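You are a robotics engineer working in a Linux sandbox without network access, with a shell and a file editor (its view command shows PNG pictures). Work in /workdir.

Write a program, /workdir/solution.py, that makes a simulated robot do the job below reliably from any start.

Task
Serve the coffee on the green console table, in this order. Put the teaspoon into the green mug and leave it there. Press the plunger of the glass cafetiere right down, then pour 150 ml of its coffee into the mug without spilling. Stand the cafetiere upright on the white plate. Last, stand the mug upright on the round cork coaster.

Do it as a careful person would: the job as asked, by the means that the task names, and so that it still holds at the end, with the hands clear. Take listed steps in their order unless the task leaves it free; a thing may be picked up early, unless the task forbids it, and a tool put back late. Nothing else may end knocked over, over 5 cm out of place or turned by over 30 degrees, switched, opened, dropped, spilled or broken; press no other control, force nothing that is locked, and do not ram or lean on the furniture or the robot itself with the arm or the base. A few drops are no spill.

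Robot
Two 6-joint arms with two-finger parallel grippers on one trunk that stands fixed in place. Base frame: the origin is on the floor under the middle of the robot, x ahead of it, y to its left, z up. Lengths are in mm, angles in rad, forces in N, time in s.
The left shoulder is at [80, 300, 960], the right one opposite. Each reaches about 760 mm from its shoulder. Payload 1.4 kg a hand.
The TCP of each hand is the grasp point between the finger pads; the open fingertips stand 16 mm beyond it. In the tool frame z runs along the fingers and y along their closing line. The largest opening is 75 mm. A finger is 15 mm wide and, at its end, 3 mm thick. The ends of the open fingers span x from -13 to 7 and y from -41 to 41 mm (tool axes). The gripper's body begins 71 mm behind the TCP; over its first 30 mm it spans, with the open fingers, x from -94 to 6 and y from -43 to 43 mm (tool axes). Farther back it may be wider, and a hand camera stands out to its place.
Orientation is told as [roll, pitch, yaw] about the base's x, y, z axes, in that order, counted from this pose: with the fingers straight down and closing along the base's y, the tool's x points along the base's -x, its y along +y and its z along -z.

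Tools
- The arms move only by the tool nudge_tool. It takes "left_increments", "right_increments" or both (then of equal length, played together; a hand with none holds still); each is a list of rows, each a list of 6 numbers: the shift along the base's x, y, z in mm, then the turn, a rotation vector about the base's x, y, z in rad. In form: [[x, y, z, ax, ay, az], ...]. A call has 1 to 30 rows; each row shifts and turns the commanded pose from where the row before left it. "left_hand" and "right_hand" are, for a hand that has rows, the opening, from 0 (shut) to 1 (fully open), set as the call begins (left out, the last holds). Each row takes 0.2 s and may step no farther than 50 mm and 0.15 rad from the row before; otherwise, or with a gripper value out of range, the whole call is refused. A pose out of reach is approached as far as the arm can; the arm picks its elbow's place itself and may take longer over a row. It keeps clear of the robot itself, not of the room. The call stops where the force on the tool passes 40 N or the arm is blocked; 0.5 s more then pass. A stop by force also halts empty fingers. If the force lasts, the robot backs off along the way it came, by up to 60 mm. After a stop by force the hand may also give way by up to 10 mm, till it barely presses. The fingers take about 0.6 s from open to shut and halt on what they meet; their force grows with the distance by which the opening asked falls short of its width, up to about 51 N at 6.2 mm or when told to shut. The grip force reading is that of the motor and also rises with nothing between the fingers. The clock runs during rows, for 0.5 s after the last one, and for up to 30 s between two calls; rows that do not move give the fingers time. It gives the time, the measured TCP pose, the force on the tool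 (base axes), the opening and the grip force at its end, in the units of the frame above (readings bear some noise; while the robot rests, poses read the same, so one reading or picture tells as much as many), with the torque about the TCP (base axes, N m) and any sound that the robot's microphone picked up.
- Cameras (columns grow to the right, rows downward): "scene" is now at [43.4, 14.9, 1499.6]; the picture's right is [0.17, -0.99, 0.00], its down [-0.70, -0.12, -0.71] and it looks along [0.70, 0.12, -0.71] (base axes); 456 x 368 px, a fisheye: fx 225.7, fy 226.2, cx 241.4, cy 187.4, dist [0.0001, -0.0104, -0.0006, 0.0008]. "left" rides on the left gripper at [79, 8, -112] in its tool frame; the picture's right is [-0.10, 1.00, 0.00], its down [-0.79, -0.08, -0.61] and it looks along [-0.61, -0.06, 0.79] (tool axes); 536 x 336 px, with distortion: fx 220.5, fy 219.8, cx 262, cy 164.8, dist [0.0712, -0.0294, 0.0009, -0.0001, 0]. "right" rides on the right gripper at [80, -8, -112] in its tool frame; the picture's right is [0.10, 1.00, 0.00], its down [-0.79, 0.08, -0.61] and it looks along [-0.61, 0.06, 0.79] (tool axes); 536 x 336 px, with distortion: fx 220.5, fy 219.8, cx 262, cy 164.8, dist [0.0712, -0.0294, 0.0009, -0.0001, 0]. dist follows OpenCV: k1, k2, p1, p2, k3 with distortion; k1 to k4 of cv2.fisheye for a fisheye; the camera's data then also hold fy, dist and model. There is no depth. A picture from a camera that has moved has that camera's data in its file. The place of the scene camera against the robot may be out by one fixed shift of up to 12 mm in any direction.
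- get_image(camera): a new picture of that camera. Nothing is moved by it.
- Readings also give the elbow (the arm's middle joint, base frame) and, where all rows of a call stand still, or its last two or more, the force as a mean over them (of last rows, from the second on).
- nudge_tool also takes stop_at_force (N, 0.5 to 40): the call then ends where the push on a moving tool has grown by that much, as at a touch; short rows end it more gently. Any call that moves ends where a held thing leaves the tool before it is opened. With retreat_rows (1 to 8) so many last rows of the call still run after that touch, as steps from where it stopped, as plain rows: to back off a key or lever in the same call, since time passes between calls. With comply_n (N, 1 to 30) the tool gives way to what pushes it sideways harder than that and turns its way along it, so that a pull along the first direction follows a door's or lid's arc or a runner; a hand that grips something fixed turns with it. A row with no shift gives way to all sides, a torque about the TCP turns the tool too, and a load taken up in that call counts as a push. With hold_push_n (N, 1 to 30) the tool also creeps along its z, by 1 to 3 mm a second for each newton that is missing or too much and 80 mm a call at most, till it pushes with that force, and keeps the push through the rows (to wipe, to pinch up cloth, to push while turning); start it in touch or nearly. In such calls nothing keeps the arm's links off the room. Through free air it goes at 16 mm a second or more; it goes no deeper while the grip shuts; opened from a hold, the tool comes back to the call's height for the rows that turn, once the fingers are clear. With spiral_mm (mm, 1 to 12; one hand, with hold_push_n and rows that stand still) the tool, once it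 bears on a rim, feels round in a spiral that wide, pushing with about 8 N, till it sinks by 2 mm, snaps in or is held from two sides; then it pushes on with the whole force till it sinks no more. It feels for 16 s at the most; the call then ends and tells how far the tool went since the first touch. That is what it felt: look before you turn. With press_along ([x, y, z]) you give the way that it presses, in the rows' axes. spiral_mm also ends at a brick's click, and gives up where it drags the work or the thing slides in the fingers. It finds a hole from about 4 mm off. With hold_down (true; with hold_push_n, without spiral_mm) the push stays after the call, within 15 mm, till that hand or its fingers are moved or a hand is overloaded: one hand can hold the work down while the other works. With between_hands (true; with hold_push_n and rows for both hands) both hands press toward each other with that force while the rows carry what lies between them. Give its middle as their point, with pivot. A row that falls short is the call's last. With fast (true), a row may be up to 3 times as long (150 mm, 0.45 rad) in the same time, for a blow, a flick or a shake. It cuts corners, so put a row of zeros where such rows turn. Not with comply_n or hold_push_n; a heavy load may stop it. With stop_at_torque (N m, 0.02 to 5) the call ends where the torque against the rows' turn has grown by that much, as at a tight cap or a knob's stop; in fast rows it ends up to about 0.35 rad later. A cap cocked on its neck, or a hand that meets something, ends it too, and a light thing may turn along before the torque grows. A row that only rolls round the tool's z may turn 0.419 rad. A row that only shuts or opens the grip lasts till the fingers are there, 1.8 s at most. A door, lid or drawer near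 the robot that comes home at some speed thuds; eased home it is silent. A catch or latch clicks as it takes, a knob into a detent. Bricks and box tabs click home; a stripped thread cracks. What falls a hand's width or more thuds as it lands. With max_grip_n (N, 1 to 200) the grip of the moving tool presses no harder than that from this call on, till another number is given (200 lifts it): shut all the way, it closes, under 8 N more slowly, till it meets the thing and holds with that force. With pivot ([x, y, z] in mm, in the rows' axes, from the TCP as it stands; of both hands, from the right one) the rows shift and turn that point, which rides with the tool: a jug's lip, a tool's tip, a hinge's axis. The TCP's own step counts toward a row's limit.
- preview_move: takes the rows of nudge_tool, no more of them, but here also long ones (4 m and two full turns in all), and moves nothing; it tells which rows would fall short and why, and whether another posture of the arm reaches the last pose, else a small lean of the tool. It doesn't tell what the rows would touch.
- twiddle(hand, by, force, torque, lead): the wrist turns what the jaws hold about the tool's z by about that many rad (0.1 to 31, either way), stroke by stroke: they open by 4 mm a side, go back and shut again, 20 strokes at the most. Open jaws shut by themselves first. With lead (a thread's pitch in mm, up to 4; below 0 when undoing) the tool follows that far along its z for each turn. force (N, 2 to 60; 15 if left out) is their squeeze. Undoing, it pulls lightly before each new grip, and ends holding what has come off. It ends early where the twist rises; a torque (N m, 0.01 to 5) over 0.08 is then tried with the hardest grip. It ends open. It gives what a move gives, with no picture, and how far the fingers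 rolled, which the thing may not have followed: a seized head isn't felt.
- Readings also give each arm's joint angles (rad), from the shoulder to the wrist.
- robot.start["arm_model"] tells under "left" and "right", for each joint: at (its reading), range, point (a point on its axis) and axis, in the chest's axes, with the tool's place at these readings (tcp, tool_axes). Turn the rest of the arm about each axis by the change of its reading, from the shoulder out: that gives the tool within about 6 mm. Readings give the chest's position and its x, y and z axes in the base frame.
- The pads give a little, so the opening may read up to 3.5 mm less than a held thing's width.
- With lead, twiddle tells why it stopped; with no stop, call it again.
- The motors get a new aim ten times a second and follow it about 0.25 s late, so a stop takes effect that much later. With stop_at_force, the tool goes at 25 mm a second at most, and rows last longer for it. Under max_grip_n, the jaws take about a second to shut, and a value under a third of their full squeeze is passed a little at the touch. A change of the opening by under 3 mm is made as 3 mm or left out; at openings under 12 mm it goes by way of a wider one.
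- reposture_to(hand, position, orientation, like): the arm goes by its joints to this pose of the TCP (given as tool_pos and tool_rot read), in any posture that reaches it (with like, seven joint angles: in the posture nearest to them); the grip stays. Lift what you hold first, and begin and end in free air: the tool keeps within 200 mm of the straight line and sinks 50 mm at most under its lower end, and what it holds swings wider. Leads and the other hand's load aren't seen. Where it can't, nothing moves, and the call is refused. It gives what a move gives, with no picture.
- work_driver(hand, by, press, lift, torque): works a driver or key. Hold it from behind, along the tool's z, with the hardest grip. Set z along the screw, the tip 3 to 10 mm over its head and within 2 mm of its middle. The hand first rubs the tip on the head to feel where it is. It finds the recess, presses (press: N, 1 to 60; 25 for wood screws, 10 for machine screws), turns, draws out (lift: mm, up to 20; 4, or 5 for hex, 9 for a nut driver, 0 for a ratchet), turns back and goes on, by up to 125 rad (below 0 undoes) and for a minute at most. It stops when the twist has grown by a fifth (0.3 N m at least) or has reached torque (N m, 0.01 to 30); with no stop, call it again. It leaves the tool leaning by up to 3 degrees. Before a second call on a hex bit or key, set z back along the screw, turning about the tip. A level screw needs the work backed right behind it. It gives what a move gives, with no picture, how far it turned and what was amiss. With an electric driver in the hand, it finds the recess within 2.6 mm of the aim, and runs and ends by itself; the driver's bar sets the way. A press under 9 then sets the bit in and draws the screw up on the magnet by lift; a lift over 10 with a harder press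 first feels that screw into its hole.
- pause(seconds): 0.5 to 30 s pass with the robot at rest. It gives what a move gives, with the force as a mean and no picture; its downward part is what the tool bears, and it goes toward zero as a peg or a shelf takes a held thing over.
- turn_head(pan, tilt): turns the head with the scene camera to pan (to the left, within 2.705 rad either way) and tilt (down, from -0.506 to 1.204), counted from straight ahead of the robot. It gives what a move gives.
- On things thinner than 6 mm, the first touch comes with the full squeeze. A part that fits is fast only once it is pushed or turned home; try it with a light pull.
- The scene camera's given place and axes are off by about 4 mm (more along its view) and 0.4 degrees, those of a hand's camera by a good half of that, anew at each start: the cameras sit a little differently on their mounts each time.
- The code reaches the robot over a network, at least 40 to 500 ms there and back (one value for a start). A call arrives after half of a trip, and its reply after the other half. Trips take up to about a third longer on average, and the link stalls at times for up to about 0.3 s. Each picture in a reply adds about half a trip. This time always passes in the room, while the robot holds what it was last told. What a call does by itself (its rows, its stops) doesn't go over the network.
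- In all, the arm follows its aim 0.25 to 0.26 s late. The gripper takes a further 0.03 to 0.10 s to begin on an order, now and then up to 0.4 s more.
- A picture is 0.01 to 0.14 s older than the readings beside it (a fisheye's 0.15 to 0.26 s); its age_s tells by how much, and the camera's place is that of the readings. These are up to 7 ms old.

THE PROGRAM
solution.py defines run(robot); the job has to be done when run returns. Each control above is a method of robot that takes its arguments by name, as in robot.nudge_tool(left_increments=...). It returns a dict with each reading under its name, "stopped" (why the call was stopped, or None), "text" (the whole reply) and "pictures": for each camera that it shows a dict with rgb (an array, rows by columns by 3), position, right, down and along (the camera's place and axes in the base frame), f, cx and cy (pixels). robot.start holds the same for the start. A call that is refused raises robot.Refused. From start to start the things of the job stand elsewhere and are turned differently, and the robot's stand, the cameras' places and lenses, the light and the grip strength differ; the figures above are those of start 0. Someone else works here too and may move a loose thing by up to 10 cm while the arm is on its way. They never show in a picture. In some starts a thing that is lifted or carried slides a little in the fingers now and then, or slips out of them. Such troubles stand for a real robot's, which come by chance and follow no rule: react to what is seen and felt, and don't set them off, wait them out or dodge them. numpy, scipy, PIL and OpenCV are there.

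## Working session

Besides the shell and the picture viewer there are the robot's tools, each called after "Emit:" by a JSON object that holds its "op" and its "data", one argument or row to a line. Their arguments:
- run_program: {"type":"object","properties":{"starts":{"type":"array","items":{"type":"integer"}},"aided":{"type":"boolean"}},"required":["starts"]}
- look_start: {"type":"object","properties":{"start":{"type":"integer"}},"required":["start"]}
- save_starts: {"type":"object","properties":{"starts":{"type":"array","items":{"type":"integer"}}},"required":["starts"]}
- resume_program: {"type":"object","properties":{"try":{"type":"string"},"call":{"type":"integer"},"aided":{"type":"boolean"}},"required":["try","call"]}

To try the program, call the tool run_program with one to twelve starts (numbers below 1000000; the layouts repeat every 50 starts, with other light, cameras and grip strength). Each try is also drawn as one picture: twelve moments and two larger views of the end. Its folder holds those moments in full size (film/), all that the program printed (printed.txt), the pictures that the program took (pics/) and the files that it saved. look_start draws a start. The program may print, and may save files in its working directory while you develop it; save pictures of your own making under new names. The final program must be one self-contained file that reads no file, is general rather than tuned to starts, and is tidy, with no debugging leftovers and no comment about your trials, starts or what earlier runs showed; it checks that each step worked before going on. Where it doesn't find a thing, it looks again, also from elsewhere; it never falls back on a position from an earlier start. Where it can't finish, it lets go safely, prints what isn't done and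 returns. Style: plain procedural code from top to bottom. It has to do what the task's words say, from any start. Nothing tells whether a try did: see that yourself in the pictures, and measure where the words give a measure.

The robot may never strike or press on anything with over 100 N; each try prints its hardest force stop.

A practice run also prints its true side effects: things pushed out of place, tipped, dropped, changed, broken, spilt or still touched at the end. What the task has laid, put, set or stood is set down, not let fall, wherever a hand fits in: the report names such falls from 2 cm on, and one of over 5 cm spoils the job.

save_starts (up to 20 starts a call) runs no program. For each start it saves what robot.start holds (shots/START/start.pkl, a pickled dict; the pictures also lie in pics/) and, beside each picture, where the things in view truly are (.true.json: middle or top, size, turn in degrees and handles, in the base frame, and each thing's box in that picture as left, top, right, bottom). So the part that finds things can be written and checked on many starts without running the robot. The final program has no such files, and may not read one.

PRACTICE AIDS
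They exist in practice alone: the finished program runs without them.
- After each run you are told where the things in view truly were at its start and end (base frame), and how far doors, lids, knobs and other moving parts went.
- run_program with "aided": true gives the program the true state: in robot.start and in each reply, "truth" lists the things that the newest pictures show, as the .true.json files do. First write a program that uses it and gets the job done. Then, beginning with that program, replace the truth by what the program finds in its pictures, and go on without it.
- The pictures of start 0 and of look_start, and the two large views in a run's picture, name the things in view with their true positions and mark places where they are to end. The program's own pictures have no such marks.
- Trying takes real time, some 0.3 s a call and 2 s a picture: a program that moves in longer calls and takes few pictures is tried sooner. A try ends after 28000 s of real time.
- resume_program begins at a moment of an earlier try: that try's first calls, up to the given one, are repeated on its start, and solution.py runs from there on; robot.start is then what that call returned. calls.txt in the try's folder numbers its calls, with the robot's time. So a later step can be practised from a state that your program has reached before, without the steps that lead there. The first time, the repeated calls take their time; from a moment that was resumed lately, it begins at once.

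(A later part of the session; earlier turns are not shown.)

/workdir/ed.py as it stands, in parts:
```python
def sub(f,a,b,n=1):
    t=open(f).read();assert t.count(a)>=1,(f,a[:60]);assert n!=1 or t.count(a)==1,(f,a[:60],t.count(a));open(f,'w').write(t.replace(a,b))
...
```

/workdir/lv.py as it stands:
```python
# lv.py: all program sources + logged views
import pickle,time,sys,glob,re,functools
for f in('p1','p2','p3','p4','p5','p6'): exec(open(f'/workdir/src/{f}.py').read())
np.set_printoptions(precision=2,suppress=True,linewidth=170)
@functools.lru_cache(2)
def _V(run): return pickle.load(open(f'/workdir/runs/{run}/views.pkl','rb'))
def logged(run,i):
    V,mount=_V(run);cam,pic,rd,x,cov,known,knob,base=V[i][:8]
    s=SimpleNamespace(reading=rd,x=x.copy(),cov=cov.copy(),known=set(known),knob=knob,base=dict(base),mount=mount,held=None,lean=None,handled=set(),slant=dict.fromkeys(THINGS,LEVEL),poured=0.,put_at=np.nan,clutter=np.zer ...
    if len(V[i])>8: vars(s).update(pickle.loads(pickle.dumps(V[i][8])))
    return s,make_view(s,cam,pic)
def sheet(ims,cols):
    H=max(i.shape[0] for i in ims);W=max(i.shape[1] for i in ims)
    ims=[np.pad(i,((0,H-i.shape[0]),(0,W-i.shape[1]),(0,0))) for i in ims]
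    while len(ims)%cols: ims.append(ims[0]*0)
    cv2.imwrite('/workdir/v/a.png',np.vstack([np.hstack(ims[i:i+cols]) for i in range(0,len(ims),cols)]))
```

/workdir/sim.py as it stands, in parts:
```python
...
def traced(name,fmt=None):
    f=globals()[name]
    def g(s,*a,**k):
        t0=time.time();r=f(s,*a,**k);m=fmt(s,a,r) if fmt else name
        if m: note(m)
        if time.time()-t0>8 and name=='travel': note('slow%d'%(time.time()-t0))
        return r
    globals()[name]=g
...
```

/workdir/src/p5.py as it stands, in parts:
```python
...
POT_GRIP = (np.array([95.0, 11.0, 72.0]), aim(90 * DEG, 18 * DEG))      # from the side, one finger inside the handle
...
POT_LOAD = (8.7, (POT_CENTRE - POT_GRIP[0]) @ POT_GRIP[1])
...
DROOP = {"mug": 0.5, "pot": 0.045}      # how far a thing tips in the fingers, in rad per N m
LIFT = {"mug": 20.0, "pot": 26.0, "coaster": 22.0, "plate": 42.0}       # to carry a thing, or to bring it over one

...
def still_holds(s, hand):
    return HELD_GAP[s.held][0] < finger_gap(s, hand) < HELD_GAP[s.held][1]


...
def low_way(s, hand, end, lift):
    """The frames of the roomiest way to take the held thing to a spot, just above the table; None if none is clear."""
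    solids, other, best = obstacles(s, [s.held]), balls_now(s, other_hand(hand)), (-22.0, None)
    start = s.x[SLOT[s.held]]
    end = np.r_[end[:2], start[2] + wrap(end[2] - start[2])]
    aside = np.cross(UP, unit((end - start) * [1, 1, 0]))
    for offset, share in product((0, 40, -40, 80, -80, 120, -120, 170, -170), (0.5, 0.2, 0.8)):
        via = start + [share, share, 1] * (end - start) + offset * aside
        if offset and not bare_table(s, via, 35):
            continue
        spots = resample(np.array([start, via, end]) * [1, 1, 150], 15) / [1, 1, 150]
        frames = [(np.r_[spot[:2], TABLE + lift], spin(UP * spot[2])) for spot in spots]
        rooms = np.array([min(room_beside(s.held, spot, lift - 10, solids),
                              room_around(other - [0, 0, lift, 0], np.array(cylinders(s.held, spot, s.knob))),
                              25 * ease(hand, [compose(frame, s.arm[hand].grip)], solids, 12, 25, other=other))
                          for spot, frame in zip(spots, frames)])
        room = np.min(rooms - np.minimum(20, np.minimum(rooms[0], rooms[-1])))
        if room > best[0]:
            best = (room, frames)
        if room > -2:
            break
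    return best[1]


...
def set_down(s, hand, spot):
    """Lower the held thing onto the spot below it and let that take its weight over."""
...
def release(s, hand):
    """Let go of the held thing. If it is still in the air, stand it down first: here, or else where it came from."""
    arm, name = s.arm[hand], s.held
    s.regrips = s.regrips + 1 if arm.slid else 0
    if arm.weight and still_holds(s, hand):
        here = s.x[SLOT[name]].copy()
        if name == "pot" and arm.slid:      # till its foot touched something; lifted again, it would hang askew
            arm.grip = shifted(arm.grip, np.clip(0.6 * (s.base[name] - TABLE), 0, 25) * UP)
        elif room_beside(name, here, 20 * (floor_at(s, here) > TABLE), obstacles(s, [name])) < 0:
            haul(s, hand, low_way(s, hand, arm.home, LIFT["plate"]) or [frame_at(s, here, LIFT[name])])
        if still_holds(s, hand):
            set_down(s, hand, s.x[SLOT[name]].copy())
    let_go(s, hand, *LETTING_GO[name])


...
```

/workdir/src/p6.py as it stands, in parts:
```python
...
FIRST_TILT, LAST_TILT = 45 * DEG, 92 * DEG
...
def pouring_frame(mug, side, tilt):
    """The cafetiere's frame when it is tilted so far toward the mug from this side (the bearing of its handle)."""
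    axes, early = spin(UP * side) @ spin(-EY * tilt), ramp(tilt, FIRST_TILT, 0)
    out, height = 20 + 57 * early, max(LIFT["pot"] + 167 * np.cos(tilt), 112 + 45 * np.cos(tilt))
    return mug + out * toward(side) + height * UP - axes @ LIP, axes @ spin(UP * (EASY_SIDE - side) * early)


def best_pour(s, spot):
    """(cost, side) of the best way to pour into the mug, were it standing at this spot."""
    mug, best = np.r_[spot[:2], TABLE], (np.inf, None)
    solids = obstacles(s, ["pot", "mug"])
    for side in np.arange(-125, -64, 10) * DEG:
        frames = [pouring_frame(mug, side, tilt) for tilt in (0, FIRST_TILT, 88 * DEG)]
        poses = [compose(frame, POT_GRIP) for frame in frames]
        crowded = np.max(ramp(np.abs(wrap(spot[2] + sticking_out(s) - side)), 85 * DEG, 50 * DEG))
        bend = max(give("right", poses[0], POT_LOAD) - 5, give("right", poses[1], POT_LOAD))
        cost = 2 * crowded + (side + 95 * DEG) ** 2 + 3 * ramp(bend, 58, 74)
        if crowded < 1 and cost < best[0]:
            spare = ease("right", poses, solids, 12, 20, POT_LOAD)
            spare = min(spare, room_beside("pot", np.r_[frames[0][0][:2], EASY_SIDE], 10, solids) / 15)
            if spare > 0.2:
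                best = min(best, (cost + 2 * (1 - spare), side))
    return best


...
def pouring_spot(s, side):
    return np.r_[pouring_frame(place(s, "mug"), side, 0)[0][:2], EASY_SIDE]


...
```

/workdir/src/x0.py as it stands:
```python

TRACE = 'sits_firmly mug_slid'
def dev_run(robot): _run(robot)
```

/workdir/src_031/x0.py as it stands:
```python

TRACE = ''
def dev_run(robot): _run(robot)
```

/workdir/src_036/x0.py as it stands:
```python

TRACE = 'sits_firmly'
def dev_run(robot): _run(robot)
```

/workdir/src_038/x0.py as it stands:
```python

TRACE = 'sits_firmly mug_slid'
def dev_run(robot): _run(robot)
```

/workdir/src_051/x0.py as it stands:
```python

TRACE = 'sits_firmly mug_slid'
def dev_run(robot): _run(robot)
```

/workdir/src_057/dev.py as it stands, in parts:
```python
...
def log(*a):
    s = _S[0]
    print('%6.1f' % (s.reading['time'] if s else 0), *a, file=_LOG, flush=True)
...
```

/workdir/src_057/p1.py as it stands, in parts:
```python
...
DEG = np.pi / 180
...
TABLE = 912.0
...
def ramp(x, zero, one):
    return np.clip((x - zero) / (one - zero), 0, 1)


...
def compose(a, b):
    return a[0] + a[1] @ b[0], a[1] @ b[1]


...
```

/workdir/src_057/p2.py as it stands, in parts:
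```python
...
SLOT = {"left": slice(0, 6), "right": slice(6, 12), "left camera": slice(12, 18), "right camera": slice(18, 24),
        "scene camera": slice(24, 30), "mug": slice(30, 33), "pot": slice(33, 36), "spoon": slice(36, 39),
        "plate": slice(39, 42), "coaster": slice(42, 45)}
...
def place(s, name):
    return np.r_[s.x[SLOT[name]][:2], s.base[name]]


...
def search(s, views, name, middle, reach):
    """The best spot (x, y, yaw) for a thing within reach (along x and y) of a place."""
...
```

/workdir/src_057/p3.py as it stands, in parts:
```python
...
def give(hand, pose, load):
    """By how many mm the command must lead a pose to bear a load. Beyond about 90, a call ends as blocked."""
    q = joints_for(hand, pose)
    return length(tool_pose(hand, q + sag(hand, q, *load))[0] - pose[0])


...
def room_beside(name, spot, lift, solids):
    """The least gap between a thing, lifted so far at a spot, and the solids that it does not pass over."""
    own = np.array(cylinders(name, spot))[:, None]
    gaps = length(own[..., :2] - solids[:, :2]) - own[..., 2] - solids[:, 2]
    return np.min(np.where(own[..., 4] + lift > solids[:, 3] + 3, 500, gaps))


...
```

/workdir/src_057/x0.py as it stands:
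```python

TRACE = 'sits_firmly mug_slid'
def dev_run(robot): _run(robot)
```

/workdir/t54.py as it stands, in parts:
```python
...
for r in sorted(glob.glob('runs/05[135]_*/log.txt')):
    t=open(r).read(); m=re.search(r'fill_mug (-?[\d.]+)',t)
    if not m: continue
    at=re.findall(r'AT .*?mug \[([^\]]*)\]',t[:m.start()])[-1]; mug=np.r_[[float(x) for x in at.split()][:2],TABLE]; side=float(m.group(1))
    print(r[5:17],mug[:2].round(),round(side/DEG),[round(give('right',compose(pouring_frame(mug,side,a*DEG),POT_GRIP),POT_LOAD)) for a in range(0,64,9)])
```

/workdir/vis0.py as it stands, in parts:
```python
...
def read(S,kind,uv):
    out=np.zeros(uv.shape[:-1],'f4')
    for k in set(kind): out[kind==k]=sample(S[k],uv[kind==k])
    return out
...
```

View /workdir/v/a.png

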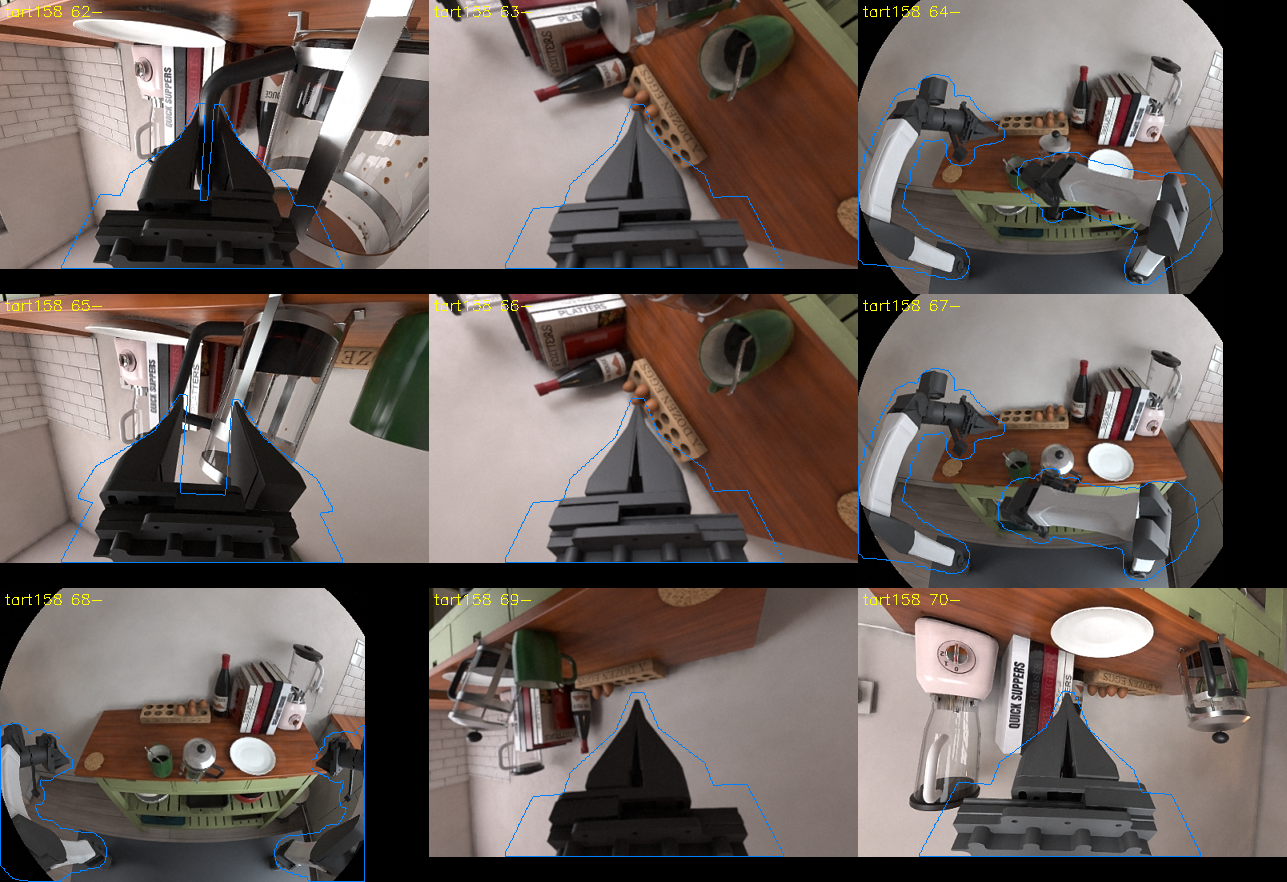

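```bash
cd /workdir && export OMP_NUM_THREADS=1 && cat > t55.py <<'E'
exec(open('lv.py').read())
out=[]
for r in sorted(glob.glob('runs/0[456]*_*/log.txt')+glob.glob('runs/03[6-9]*/log.txt')):
    t=open(r).read(); m=re.search(r'fill_mug (-?[\d.]+)',t)
    if not m: continue
    at=re.findall(r'AT .*?mug \[([^\]]*)\]',t[:m.start()])
    if not at: continue
    mug=np.r_[[float(x) for x in at[-1].split()][:2],TABLE]; side=float(m.group(1))
    g=[round(give('right',compose(pouring_frame(mug,side,a*DEG),POT_GRIP),POT_LOAD)) for a in (0,45)]
    seg=t[m.start()-900:t.find('-> fill_mug')]
    lags=[int(x) for x in re.findall(r'\. r .*? lag (\d+)',seg)]
    out.append((max(g),max(lags),r[5:17],g,lags[:3],'BLOCK' if 'blocked' in seg else ''))
for o in sorted(out)[::-1][:22]: print(o)
print(sorted(o[1] for o in out))
E
python t55.py; grep -h "stopped" runs/0[45]*/log.txt | grep -v "w-" | cut -c1-260 | head; grep -h -B1 "stopped" runs/05*/log.txt | grep -o "lag [0-9]*" | sort -k2 -n | tail -3; grep -h "stopped" runs/055*/log.txt | head -1 | cut -c150-420
```

```text
(70, 72, '052_start151', [70, 58], [72, 59, 59], '')
(69, 73, '036_start101', [69, 57], [73, 59, 57], '')
(66, 70, '053_start162', [66, 55], [70, 56, 55], '')
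(65, 64, '036_start112', [65, 54], [64, 52, 52], '')
(64, 72, '051_start178', [64, 62], [72, 67, 65], '')
(64, 72, '037_start115', [64, 53], [72, 57, 59], '')
(63, 82, '053_start165', [63, 53], [82, 56, 57], '')
(63, 71, '037_start110', [63, 62], [71, 66, 69], '')
(63, 70, '037_start106', [63, 53], [70, 55, 55], '')
(63, 69, '051_start156', [63, 53], [69, 56, 56], '')
(63, 68, '051_start160', [63, 62], [68, 66, 67], '')
(63, 68, '036_start110', [63, 62], [68, 63], '')
(61, 69, '051_start148', [61, 50], [69, 51, 52], '')
(61, 68, '051_start187', [61, 60], [68, 62, 61], '')
(61, 68, '037_start128', [61, 50], [68, 54, 53], '')
(61, 65, '038_start142', [61, 60], [65, 61, 60], '')
(61, 64, '051_start168', [61, 60], [64, 61, 60], '')
(61, 64, '037_start118', [61, 59], [64, 62, 61], '')
(60, 77, '053_start159', [60, 58], [77, 62, 71], '')
(60, 66, '055_start171', [60, 58], [66, 60, 62], '')
(60, 66, '036_start109', [60, 59], [66, 61, 61], '')
(59, 79, '052_start153', [59, 57], [79, 61, 59], '')
[59, 60, 61, 61, 61, 62, 62, 62, 62, 62, 62, 63, 63, 63, 63, 63, 63, 63, 64, 64, 64, 64, 64, 64, 64, 64, 64, 64, 64, 64, 65, 65, 65, 65, 66, 66, 66, 66, 66, 67, 67, 68, 68, 68, 68, 68, 69, 69, 69, 69, 70, 70, 70, 70, 71, 71, 71, 71, 72, 72, 72, 72, 73, 75, 77, 79, 82]
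 306.5       . r 1 <[ 537. -220. 1026.] h46 p18 r2> err [ -1.   -2.9 -10.9] [-1.6  1.1 -0.4] lag 0 F [0.4, 0.0, -0.9] gap 11.5 51.6 w0.0 stopped in row 1 (right hand): the held thing left the tool; the commanded pose is now the measured one 
 307.6     . r 2 <[ 537. -220. 1026.] h46 p18 r2> err [ 0.   1.9 11.2] [ 1.6 -0.7  0.2] lag 0 F [0.5, -0.3, -1.2] gap 12.7 51.6 w7.7 stopped in row 2 (right hand): the held thing left the tool; the commanded pose is now the measured one 
 306.4     . r 2 <[ 537. -220. 1026.] h46 p18 r2> err [2.8 1.1 8.2] [ 1.  -0.7  0.3] lag 0 F [0.7, -0.2, -1.1] gap 12.0 51.6 w7.7 stopped in row 2 (right hand): the held thing left the tool; the commanded pose is now the measured one 
 126.5       . l 15 <[ 395.  109. 1024.] h-46 p35 r5> err [92.5 -8.7 23.8] [-1.6 -5.8 -0.4] lag 0 F [-0.4, 0.6, -0.2] gap 0.0 40.3 w3.4 stopped in row 8 (left hand): the held thing left the tool; the commanded pose is now the measured one 
 431.0 . l 21 <[ 470.  300. 1150.] h-0 p-10 r112> err [  4.7  -0.4 -20.2] [0.3 4.1 0.2] lag 0 F [0.7, 0.3, -0.5] gap 5.0 58.4 w4.9 stopped in row 21 (left hand): the arm was blocked (hand on something outside); the commanded pose is now the measured one 
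 129.4       . l 15 <[ 412.  174. 1024.] h15 p48 r-6> err [111.5  38.8  14.9] [-1.1 -3.7 -8.1] lag 0 F [-0.8, 1.2, -1.1] gap 0.0 43.8 w3.4 stopped in row 7 (left hand): the held thing left the tool; the commanded pose is now the measured one 
 172.8       . l 15 <[ 438.   98. 1024.] h23 p48 r6> err [57.5 32.6 18.4] [ 0.2 -3.  -0.1] lag 0 F [0.5, 0.2, -0.2] gap 0.0 43.0 w3.4 stopped in row 10 (left hand): the held thing left the tool; the commanded pose is now the measured one 
 231.2     . r 4 <[ 496. -192. 1026.] h-9 p18 r2> err [-10.2  -6.7 -27.2] [-3.8  5.9  0.3] lag 0 F [0.1, -1.8, -1.6] gap 11.7 58.9 w7.2 stopped in row 7 (right hand): the arm was blocked; the commanded pose is now the measured one 
lag 81
lag 86
lag 108
 5 (left hand): the arm was blocked; the commanded pose is now the measured one 
```

```bash
cd /workdir && export OMP_NUM_THREADS=1 OPENBLAS_NUM_THREADS=1 && cat > e.py <<'E'
from ed import *
sub('src/p5.py','''        rooms = np.array([min(room_beside(s.held, spot, lift - 10, solids),
''','''        rooms = np.array([min(room_beside(s.held, spot, lift - 10, solids), spot[0] - s.front - 40,
''')
sub('src/p5.py','''        if still_holds(s, hand):
            set_down(s, hand, s.x[SLOT[name]].copy())
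''','''        if still_holds(s, hand):
            set_down(s, hand, np.maximum(s.x[SLOT[name]], [s.front + EDGE_ROOM[name], -np.inf, -np.inf]))
''')
sub('src/p5.py','''LIFT = {"mug": 20.0''','''EDGE_ROOM = {"mug": 50.0, "pot": 85.0}      # from the table's front edge, for a thing that may hang askew
LIFT = {"mug": 20.0''')
sub('src/p6.py','''        cost = 2 * crowded + (side + 95 * DEG) ** 2 + 3 * ramp(bend, 58, 74)
        if crowded < 1 and cost < best[0]:
''','''        overhang = ramp(frames[0][0][0] - s.front, 75, 45)
        cost = 2 * crowded + overhang + (side + 95 * DEG) ** 2 + 3 * ramp(bend, 58, 74)
        if max(crowded, overhang) < 1 and cost < best[0]:
''')
E
PYTHONPATH=/workdir python e.py; sed -n 60,140p sim.py | cut -c1-220
```

```text
    p=true_pose(s,hand);c=[f.name for f in traceback.extract_stack()]
    if gap==0:
        n='spoon' if 'pinch_spoon' in c else 'mug' if 'lift_mug' in c else 'pot'
        if length((W.T[n]-s.x[SLOT[n]])[:2])<12:
            gap={'spoon':7,'mug':7,'pot':12}[n]
            if 'take_knob' in c: gap=24;W.k0=bearing(p[1][:,2])
            else: W.held,W.hand=n,hand;W.inhand=compose(inverse(p),(np.r_[W.T[n][:2],s.base[n]],spin(UP*W.T[n][2])))
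    else:
        if 'twist_pot' in c and finger_gap(s,hand)==24: W.T['pot']=W.T['pot']+[0,0,wrap(bearing(p[1][:,2])-W.k0)]
        if W.held=='spoon' and W.f[1][2,0]<-.7: W.lean=bearing(-W.f[1][:,0])-W.T['mug'][2]
        elif W.held=='spoon' and p[0][2]>TABLE+40: note('!DROP spoon')
        W.held=None
    setr(s,hand,p,gap);return gap
def see(s,n): s.x[SLOT[n]]=W.T[n]+W.rng.normal(0,[1,1,.02])*W.chaos;s.known.add(n)
def off(s,n): return length((W.T[n]-s.x[SLOT[n]])[:2])
def survey(s):
    for h in SIDE: rest(s,h)
    for h in SIDE:
        if not at_rest(s,h): note('!NOREST',h)
    s.known=set();s.handled=set();W.surveys+=1
    for n in THINGS:
        if n!='spoon' or W.lean is None: see(s,n)
    for n in BODY: s.base[n]=floor_at(s,s.x[SLOT[n]])
    s.front=380+W.sh[0];s.clutter=true_clutter();s.views=W.views;return True
def take(s,c): return None
def undisturbed(s): return all(off(s,n)<15 for n in s.known)
def measure(s,v,n): return off(s,n)<15
def has_moved(s,n):
    if off(s,n)<15: return False
    see(s,n);return True
def mug_slid(s,h): return 0
def sits_firmly(s,b):
    if W.chaos and W.slips and W.rng.random()<.2: note("SLID");W.slips-=1;s.arm[b].slid=True;return False
    return True
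def mug_in_view(s,v): return place(s,'mug')
def spoon_lean(s,v,m): return None if W.lean is None else W.lean+W.T['mug'][2]
def coffee_in_mug(s,v,m): return W.ml
def watch_pour(s): s.poured=W.ml=max(W.ml,(W.tilt/DEG-62)*18);return True
def push_home(s,hand,h,p):
    follow(s,hand,[knob_pose(s,k,h,p) for k in np.linspace(s.knob,KNOB_DOWN,8)]);W.knob=KNOB_DOWN;return 118
def knob_height(s,v): return W.knob
def traced(name,fmt=None):
    f=globals()[name]
    def g(s,*a,**k):
        t0=time.time();r=f(s,*a,**k);m=fmt(s,a,r) if fmt else name
        if m: note(m)
        if time.time()-t0>8 and name=='travel': note('slow%d'%(time.time()-t0))
        return r
    globals()[name]=g
traced('travel',lambda s,a,r:r and '!travel '+r);traced('lay_spoon',lambda s,a,r:'relay');traced('move_mug',lambda s,a,r:'move%.1f'%a[0][0]);traced('twist_pot',lambda s,a,r:'tw%.0f'%(a[0]/DEG)+('' if r else '!'))
traced('peeping_pose',lambda s,a,r:'!nopeep' if r is None else None);traced('low_way',lambda s,a,r:'!nolow' if r is None else None);traced('plate_spot',lambda s,a,r:'!noplate' if r is None else 'pl%.0f'%(r[2]/DEG))
traced('draw_spoon',lambda s,a,r:'draw%d'%r);traced('best_pick',lambda s,a,r:'P%.1f'%r[0]);traced('best_relay',lambda s,a,r:'R%.1f'%r[0])
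def simulate(i,seed):
    st,T=load(i);W.T=truth(T);W.sh=table_shift(T);W.lean=W.held=None;W.knob=KNOB_UP;W.ml=W.rows=W.surveys=0;W.notes=[];W.chaos=seed>0;W.rng=np.random.default_rng(seed*100+i);W.slips=2;W.shoves=1
    s0=state(st);s0.reading=dict(st,left_finger_gap=0);v=make_view(s0,'left',st['pictures']['left']);W.views=[None,v]
    rb=SimpleNamespace(start=st,pause=lambda **k:W.s.reading)
    b=begin
    def bb(r): W.s=b(r);return W.s
    globals()['begin']=bb;t0=time.time()
    try: run(rb)
    except Exception: note('EXC',traceback.format_exc()[-500:])
    globals()['begin']=b
    ok=W.lean is not None and abs(W.ml-150)<12 and length((W.T['pot']-W.T['plate'])[:2])<20 and length((W.T['mug']-W.T['coaster'])[:2])<15
    n=[];[n.append(k) for k in W.notes if not n or n[-1]!=k]
    print('%2d'%i,'ok' if ok else 'FAIL','r%d s%d %ds'%(W.rows,W.surveys,time.time()-t0),'|'.join(n)[:400],flush=True)
if __name__=='__main__':
    for i in eval(sys.argv[1]): simulate(i,int(sys.argv[2]) if len(sys.argv)>2 else 0)
```

```bash
cd /workdir && export OMP_NUM_THREADS=1 OPENBLAS_NUM_THREADS=1 && cat > e.py <<'E'
from ed import *
sub('src/p5.py','''            set_down(s, hand, np.maximum(s.x[SLOT[name]], [s.front + EDGE_ROOM[name], -np.inf, -np.inf]))
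''','''            x, y, angle = s.x[SLOT[name]]
            set_down(s, hand, np.array([max(x, s.front + EDGE_ROOM[name]), y, angle]))
''')
sub('sim.py','''traced('draw_spoon',''','''traced('fill_mug',lambda s,a,r:'EDGE%.0f/g%.0f,%.0f'%(pouring_spot(s,a[0])[0]-s.front,*[give('right',compose(pouring_frame(place(s,'mug'),a[0],t),POT_GRIP),POT_LOAD) for t in(0,FIRST_TILT)]));traced('draw_spoon',''')
E
PYTHONPATH=/workdir python e.py; (python sim.py "range(0,25)" > o1.txt 2>&1 &) ; python sim.py "range(25,50)" > o2.txt 2>&1; sleep 45; cat o1.txt o2.txt | cut -c1-130
```

```text
 0 ok r757 s7 11s P0.6|move0.9|EDGE109/g58,57|pl-40
 1 ok r741 s7 9s P2.6|tw-71!|EDGE154/g69,58|pl-50
 2 ok r1114 s11 43s Pinf|R9.4|move3.7|Pinf|R3.0|relay|P1.2|move2.6|tw-167!|tw-87!|EDGE84/g61,61|pl-40
 3 ok r837 s8 14s P0.7|move3.1|tw-74!|EDGE84/g61,61|pl-40
 4 ok r842 s8 10s P1.0|move3.3|tw-85!|EDGE59/g58,56|pl-40
 5 ok r921 s9 20s P5.7|R3.7|relay|P0.6|move2.3|tw-102!|EDGE84/g61,61|pl-40
 6 ok r748 s7 11s P2.3|tw-43!|EDGE133/g62,52|pl-40
 7 ok r848 s8 11s P1.2|move2.2|tw-75!|EDGE84/g61,61|pl-40
 8 ok r891 s9 13s P0.1|move2.7|tw172!|tw92!|EDGE81/g54,61|pl-40
 9 ok r763 s7 7s P0.2|move1.8|EDGE109/g59,57|pl-50
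10 ok r748 s7 7s P3.0|tw73!|EDGE195/g64,63|pl-50
11 ok r856 s8 17s P5.9|R1.8|relay|P0.6|move0.8|EDGE109/g59,57|pl-50
12 ok r793 s7 6s P1.4|tw-86!|EDGE137/g64,53|pl-40
13 ok r833 s8 15s P5.4|R1.8|relay|P0.3|move1.3|EDGE109/g59,57|pl-50
14 ok r848 s8 11s P1.6|move2.1|tw88!|EDGE84/g61,61|pl-50
15 ok r738 s7 5s P0.8|tw54!|EDGE136/g63,53|pl-40
16 ok r858 s8 20s P1.2|move4.2|tw-79!|EDGE88/g64,53|pl-50
17 ok r854 s8 10s P1.4|move2.1|tw70!|EDGE84/g61,61|pl-40
18 ok r800 s8 6s P1.7|tw-127!|tw-47!|EDGE120/g59,58|pl-40
19 ok r942 s9 24s P6.3|R9.8|move5.2|P6.3|R10.2|move1.9|tw-46!|EDGE84/g61,61|pl-40
20 ok r927 s9 15s P0.8|move2.8|tw167!|tw87!|EDGE84/g61,60|pl-40
21 ok r845 s8 13s P0.9|move2.7|tw-90!|EDGE84/g61,61|pl-50
22 ok r882 s9 17s P0.9|move1.8|tw-96!|tw-16!|EDGE109/g59,57|pl-40
23 ok r739 s7 13s P1.8|move2.3|EDGE59/g58,56|pl-40
24 ok r944 s9 15s P6.3|R4.2|relay|P1.1|move3.5|tw-90!|EDGE84/g61,61|pl-40
25 ok r777 s7 9s P3.4|move1.3|EDGE84/g61,61|pl-50
26 ok r879 s9 21s P4.3|R1.1|relay|P0.5|move1.5|tw-60!|EDGE109/g58,56|pl-50
27 ok r707 s7 9s P0.1|move1.1|EDGE106/g50,57|pl-40
28 ok r751 s7 7s P0.2|tw-72!|EDGE111/g61,50|pl-50
29 ok r745 s7 10s P0.5|move2.2|EDGE84/g61,60|pl-40|!carry<stand_on l c95 j-0.05
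30 ok r835 s8 17s P0.8|move2.2|tw-102!|EDGE84/g61,61|pl-40
31 ok r832 s8 14s P0.7|move2.7|tw73!|EDGE84/g61,61|pl-40
32 ok r916 s9 19s P1.4|move2.7|tw171!|tw91!|EDGE84/g61,61|pl-50
33 ok r833 s8 22s P5.1|R1.0|relay|P0.5|move1.1|EDGE109/g59,57|pl-50
34 ok r929 s9 14s P1.4|move2.4|tw-107!|tw-27!|EDGE84/g61,61|pl-40
35 ok r829 s8 17s P0.7|move2.5|tw-83!|EDGE109/g58,56|pl-40
36 ok r908 s9 12s P0.5|move2.7|tw153!|tw73!|EDGE109/g58,56|pl-50
37 ok r723 s7 7s P0.2|move1.4|EDGE109/g58,56|pl-40
38 ok r823 s8 11s P0.9|move2.4|tw-86!|EDGE84/g61,61|pl-50
39 ok r889 s9 11s P0.2|move1.8|tw-118!|tw-38!|EDGE109/g58,57|pl-40
40 ok r792 s8 7s P0.5|move2.1|tw41!|EDGE81/g54,61|pl-40
41 ok r1008 s10 25s Pinf|R1.8|relay|P0.3|move2.1|tw163!|tw83!|EDGE109/g59,57|pl-40
42 ok r815 s8 22s P0.2|move3.6|tw86!|EDGE109/g59,57|pl-40
43 ok r1022 s10 19s draw1|P5.8|R3.6|relay|P1.0|move1.4|tw34!|EDGE84/g61,61|pl-50
44 ok r856 s8 18s Pinf|R2.8|relay|P1.3|move3.8|EDGE84/g61,60|pl-40
45 ok r842 s8 19s P0.9|move2.1|tw56!|EDGE84/g61,61|pl-40
46 ok r889 s9 22s P1.0|move4.3|tw143!|tw63!|EDGE81/g54,61|pl-40
47 ok r813 s8 8s P0.5|move1.4|tw56!|EDGE109/g58,57|pl-40
48 ok r820 s8 5s P0.8|tw-94!|tw-14!|EDGE134/g64,63|pl-50
49 ok r908 s9 11s P1.0|move2.4|tw144!|tw64!|EDGE109/g58,57|pl-40
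```

```bash
cd /workdir && ./build.sh src/x0.py
```

```text
2044 solution.py
```

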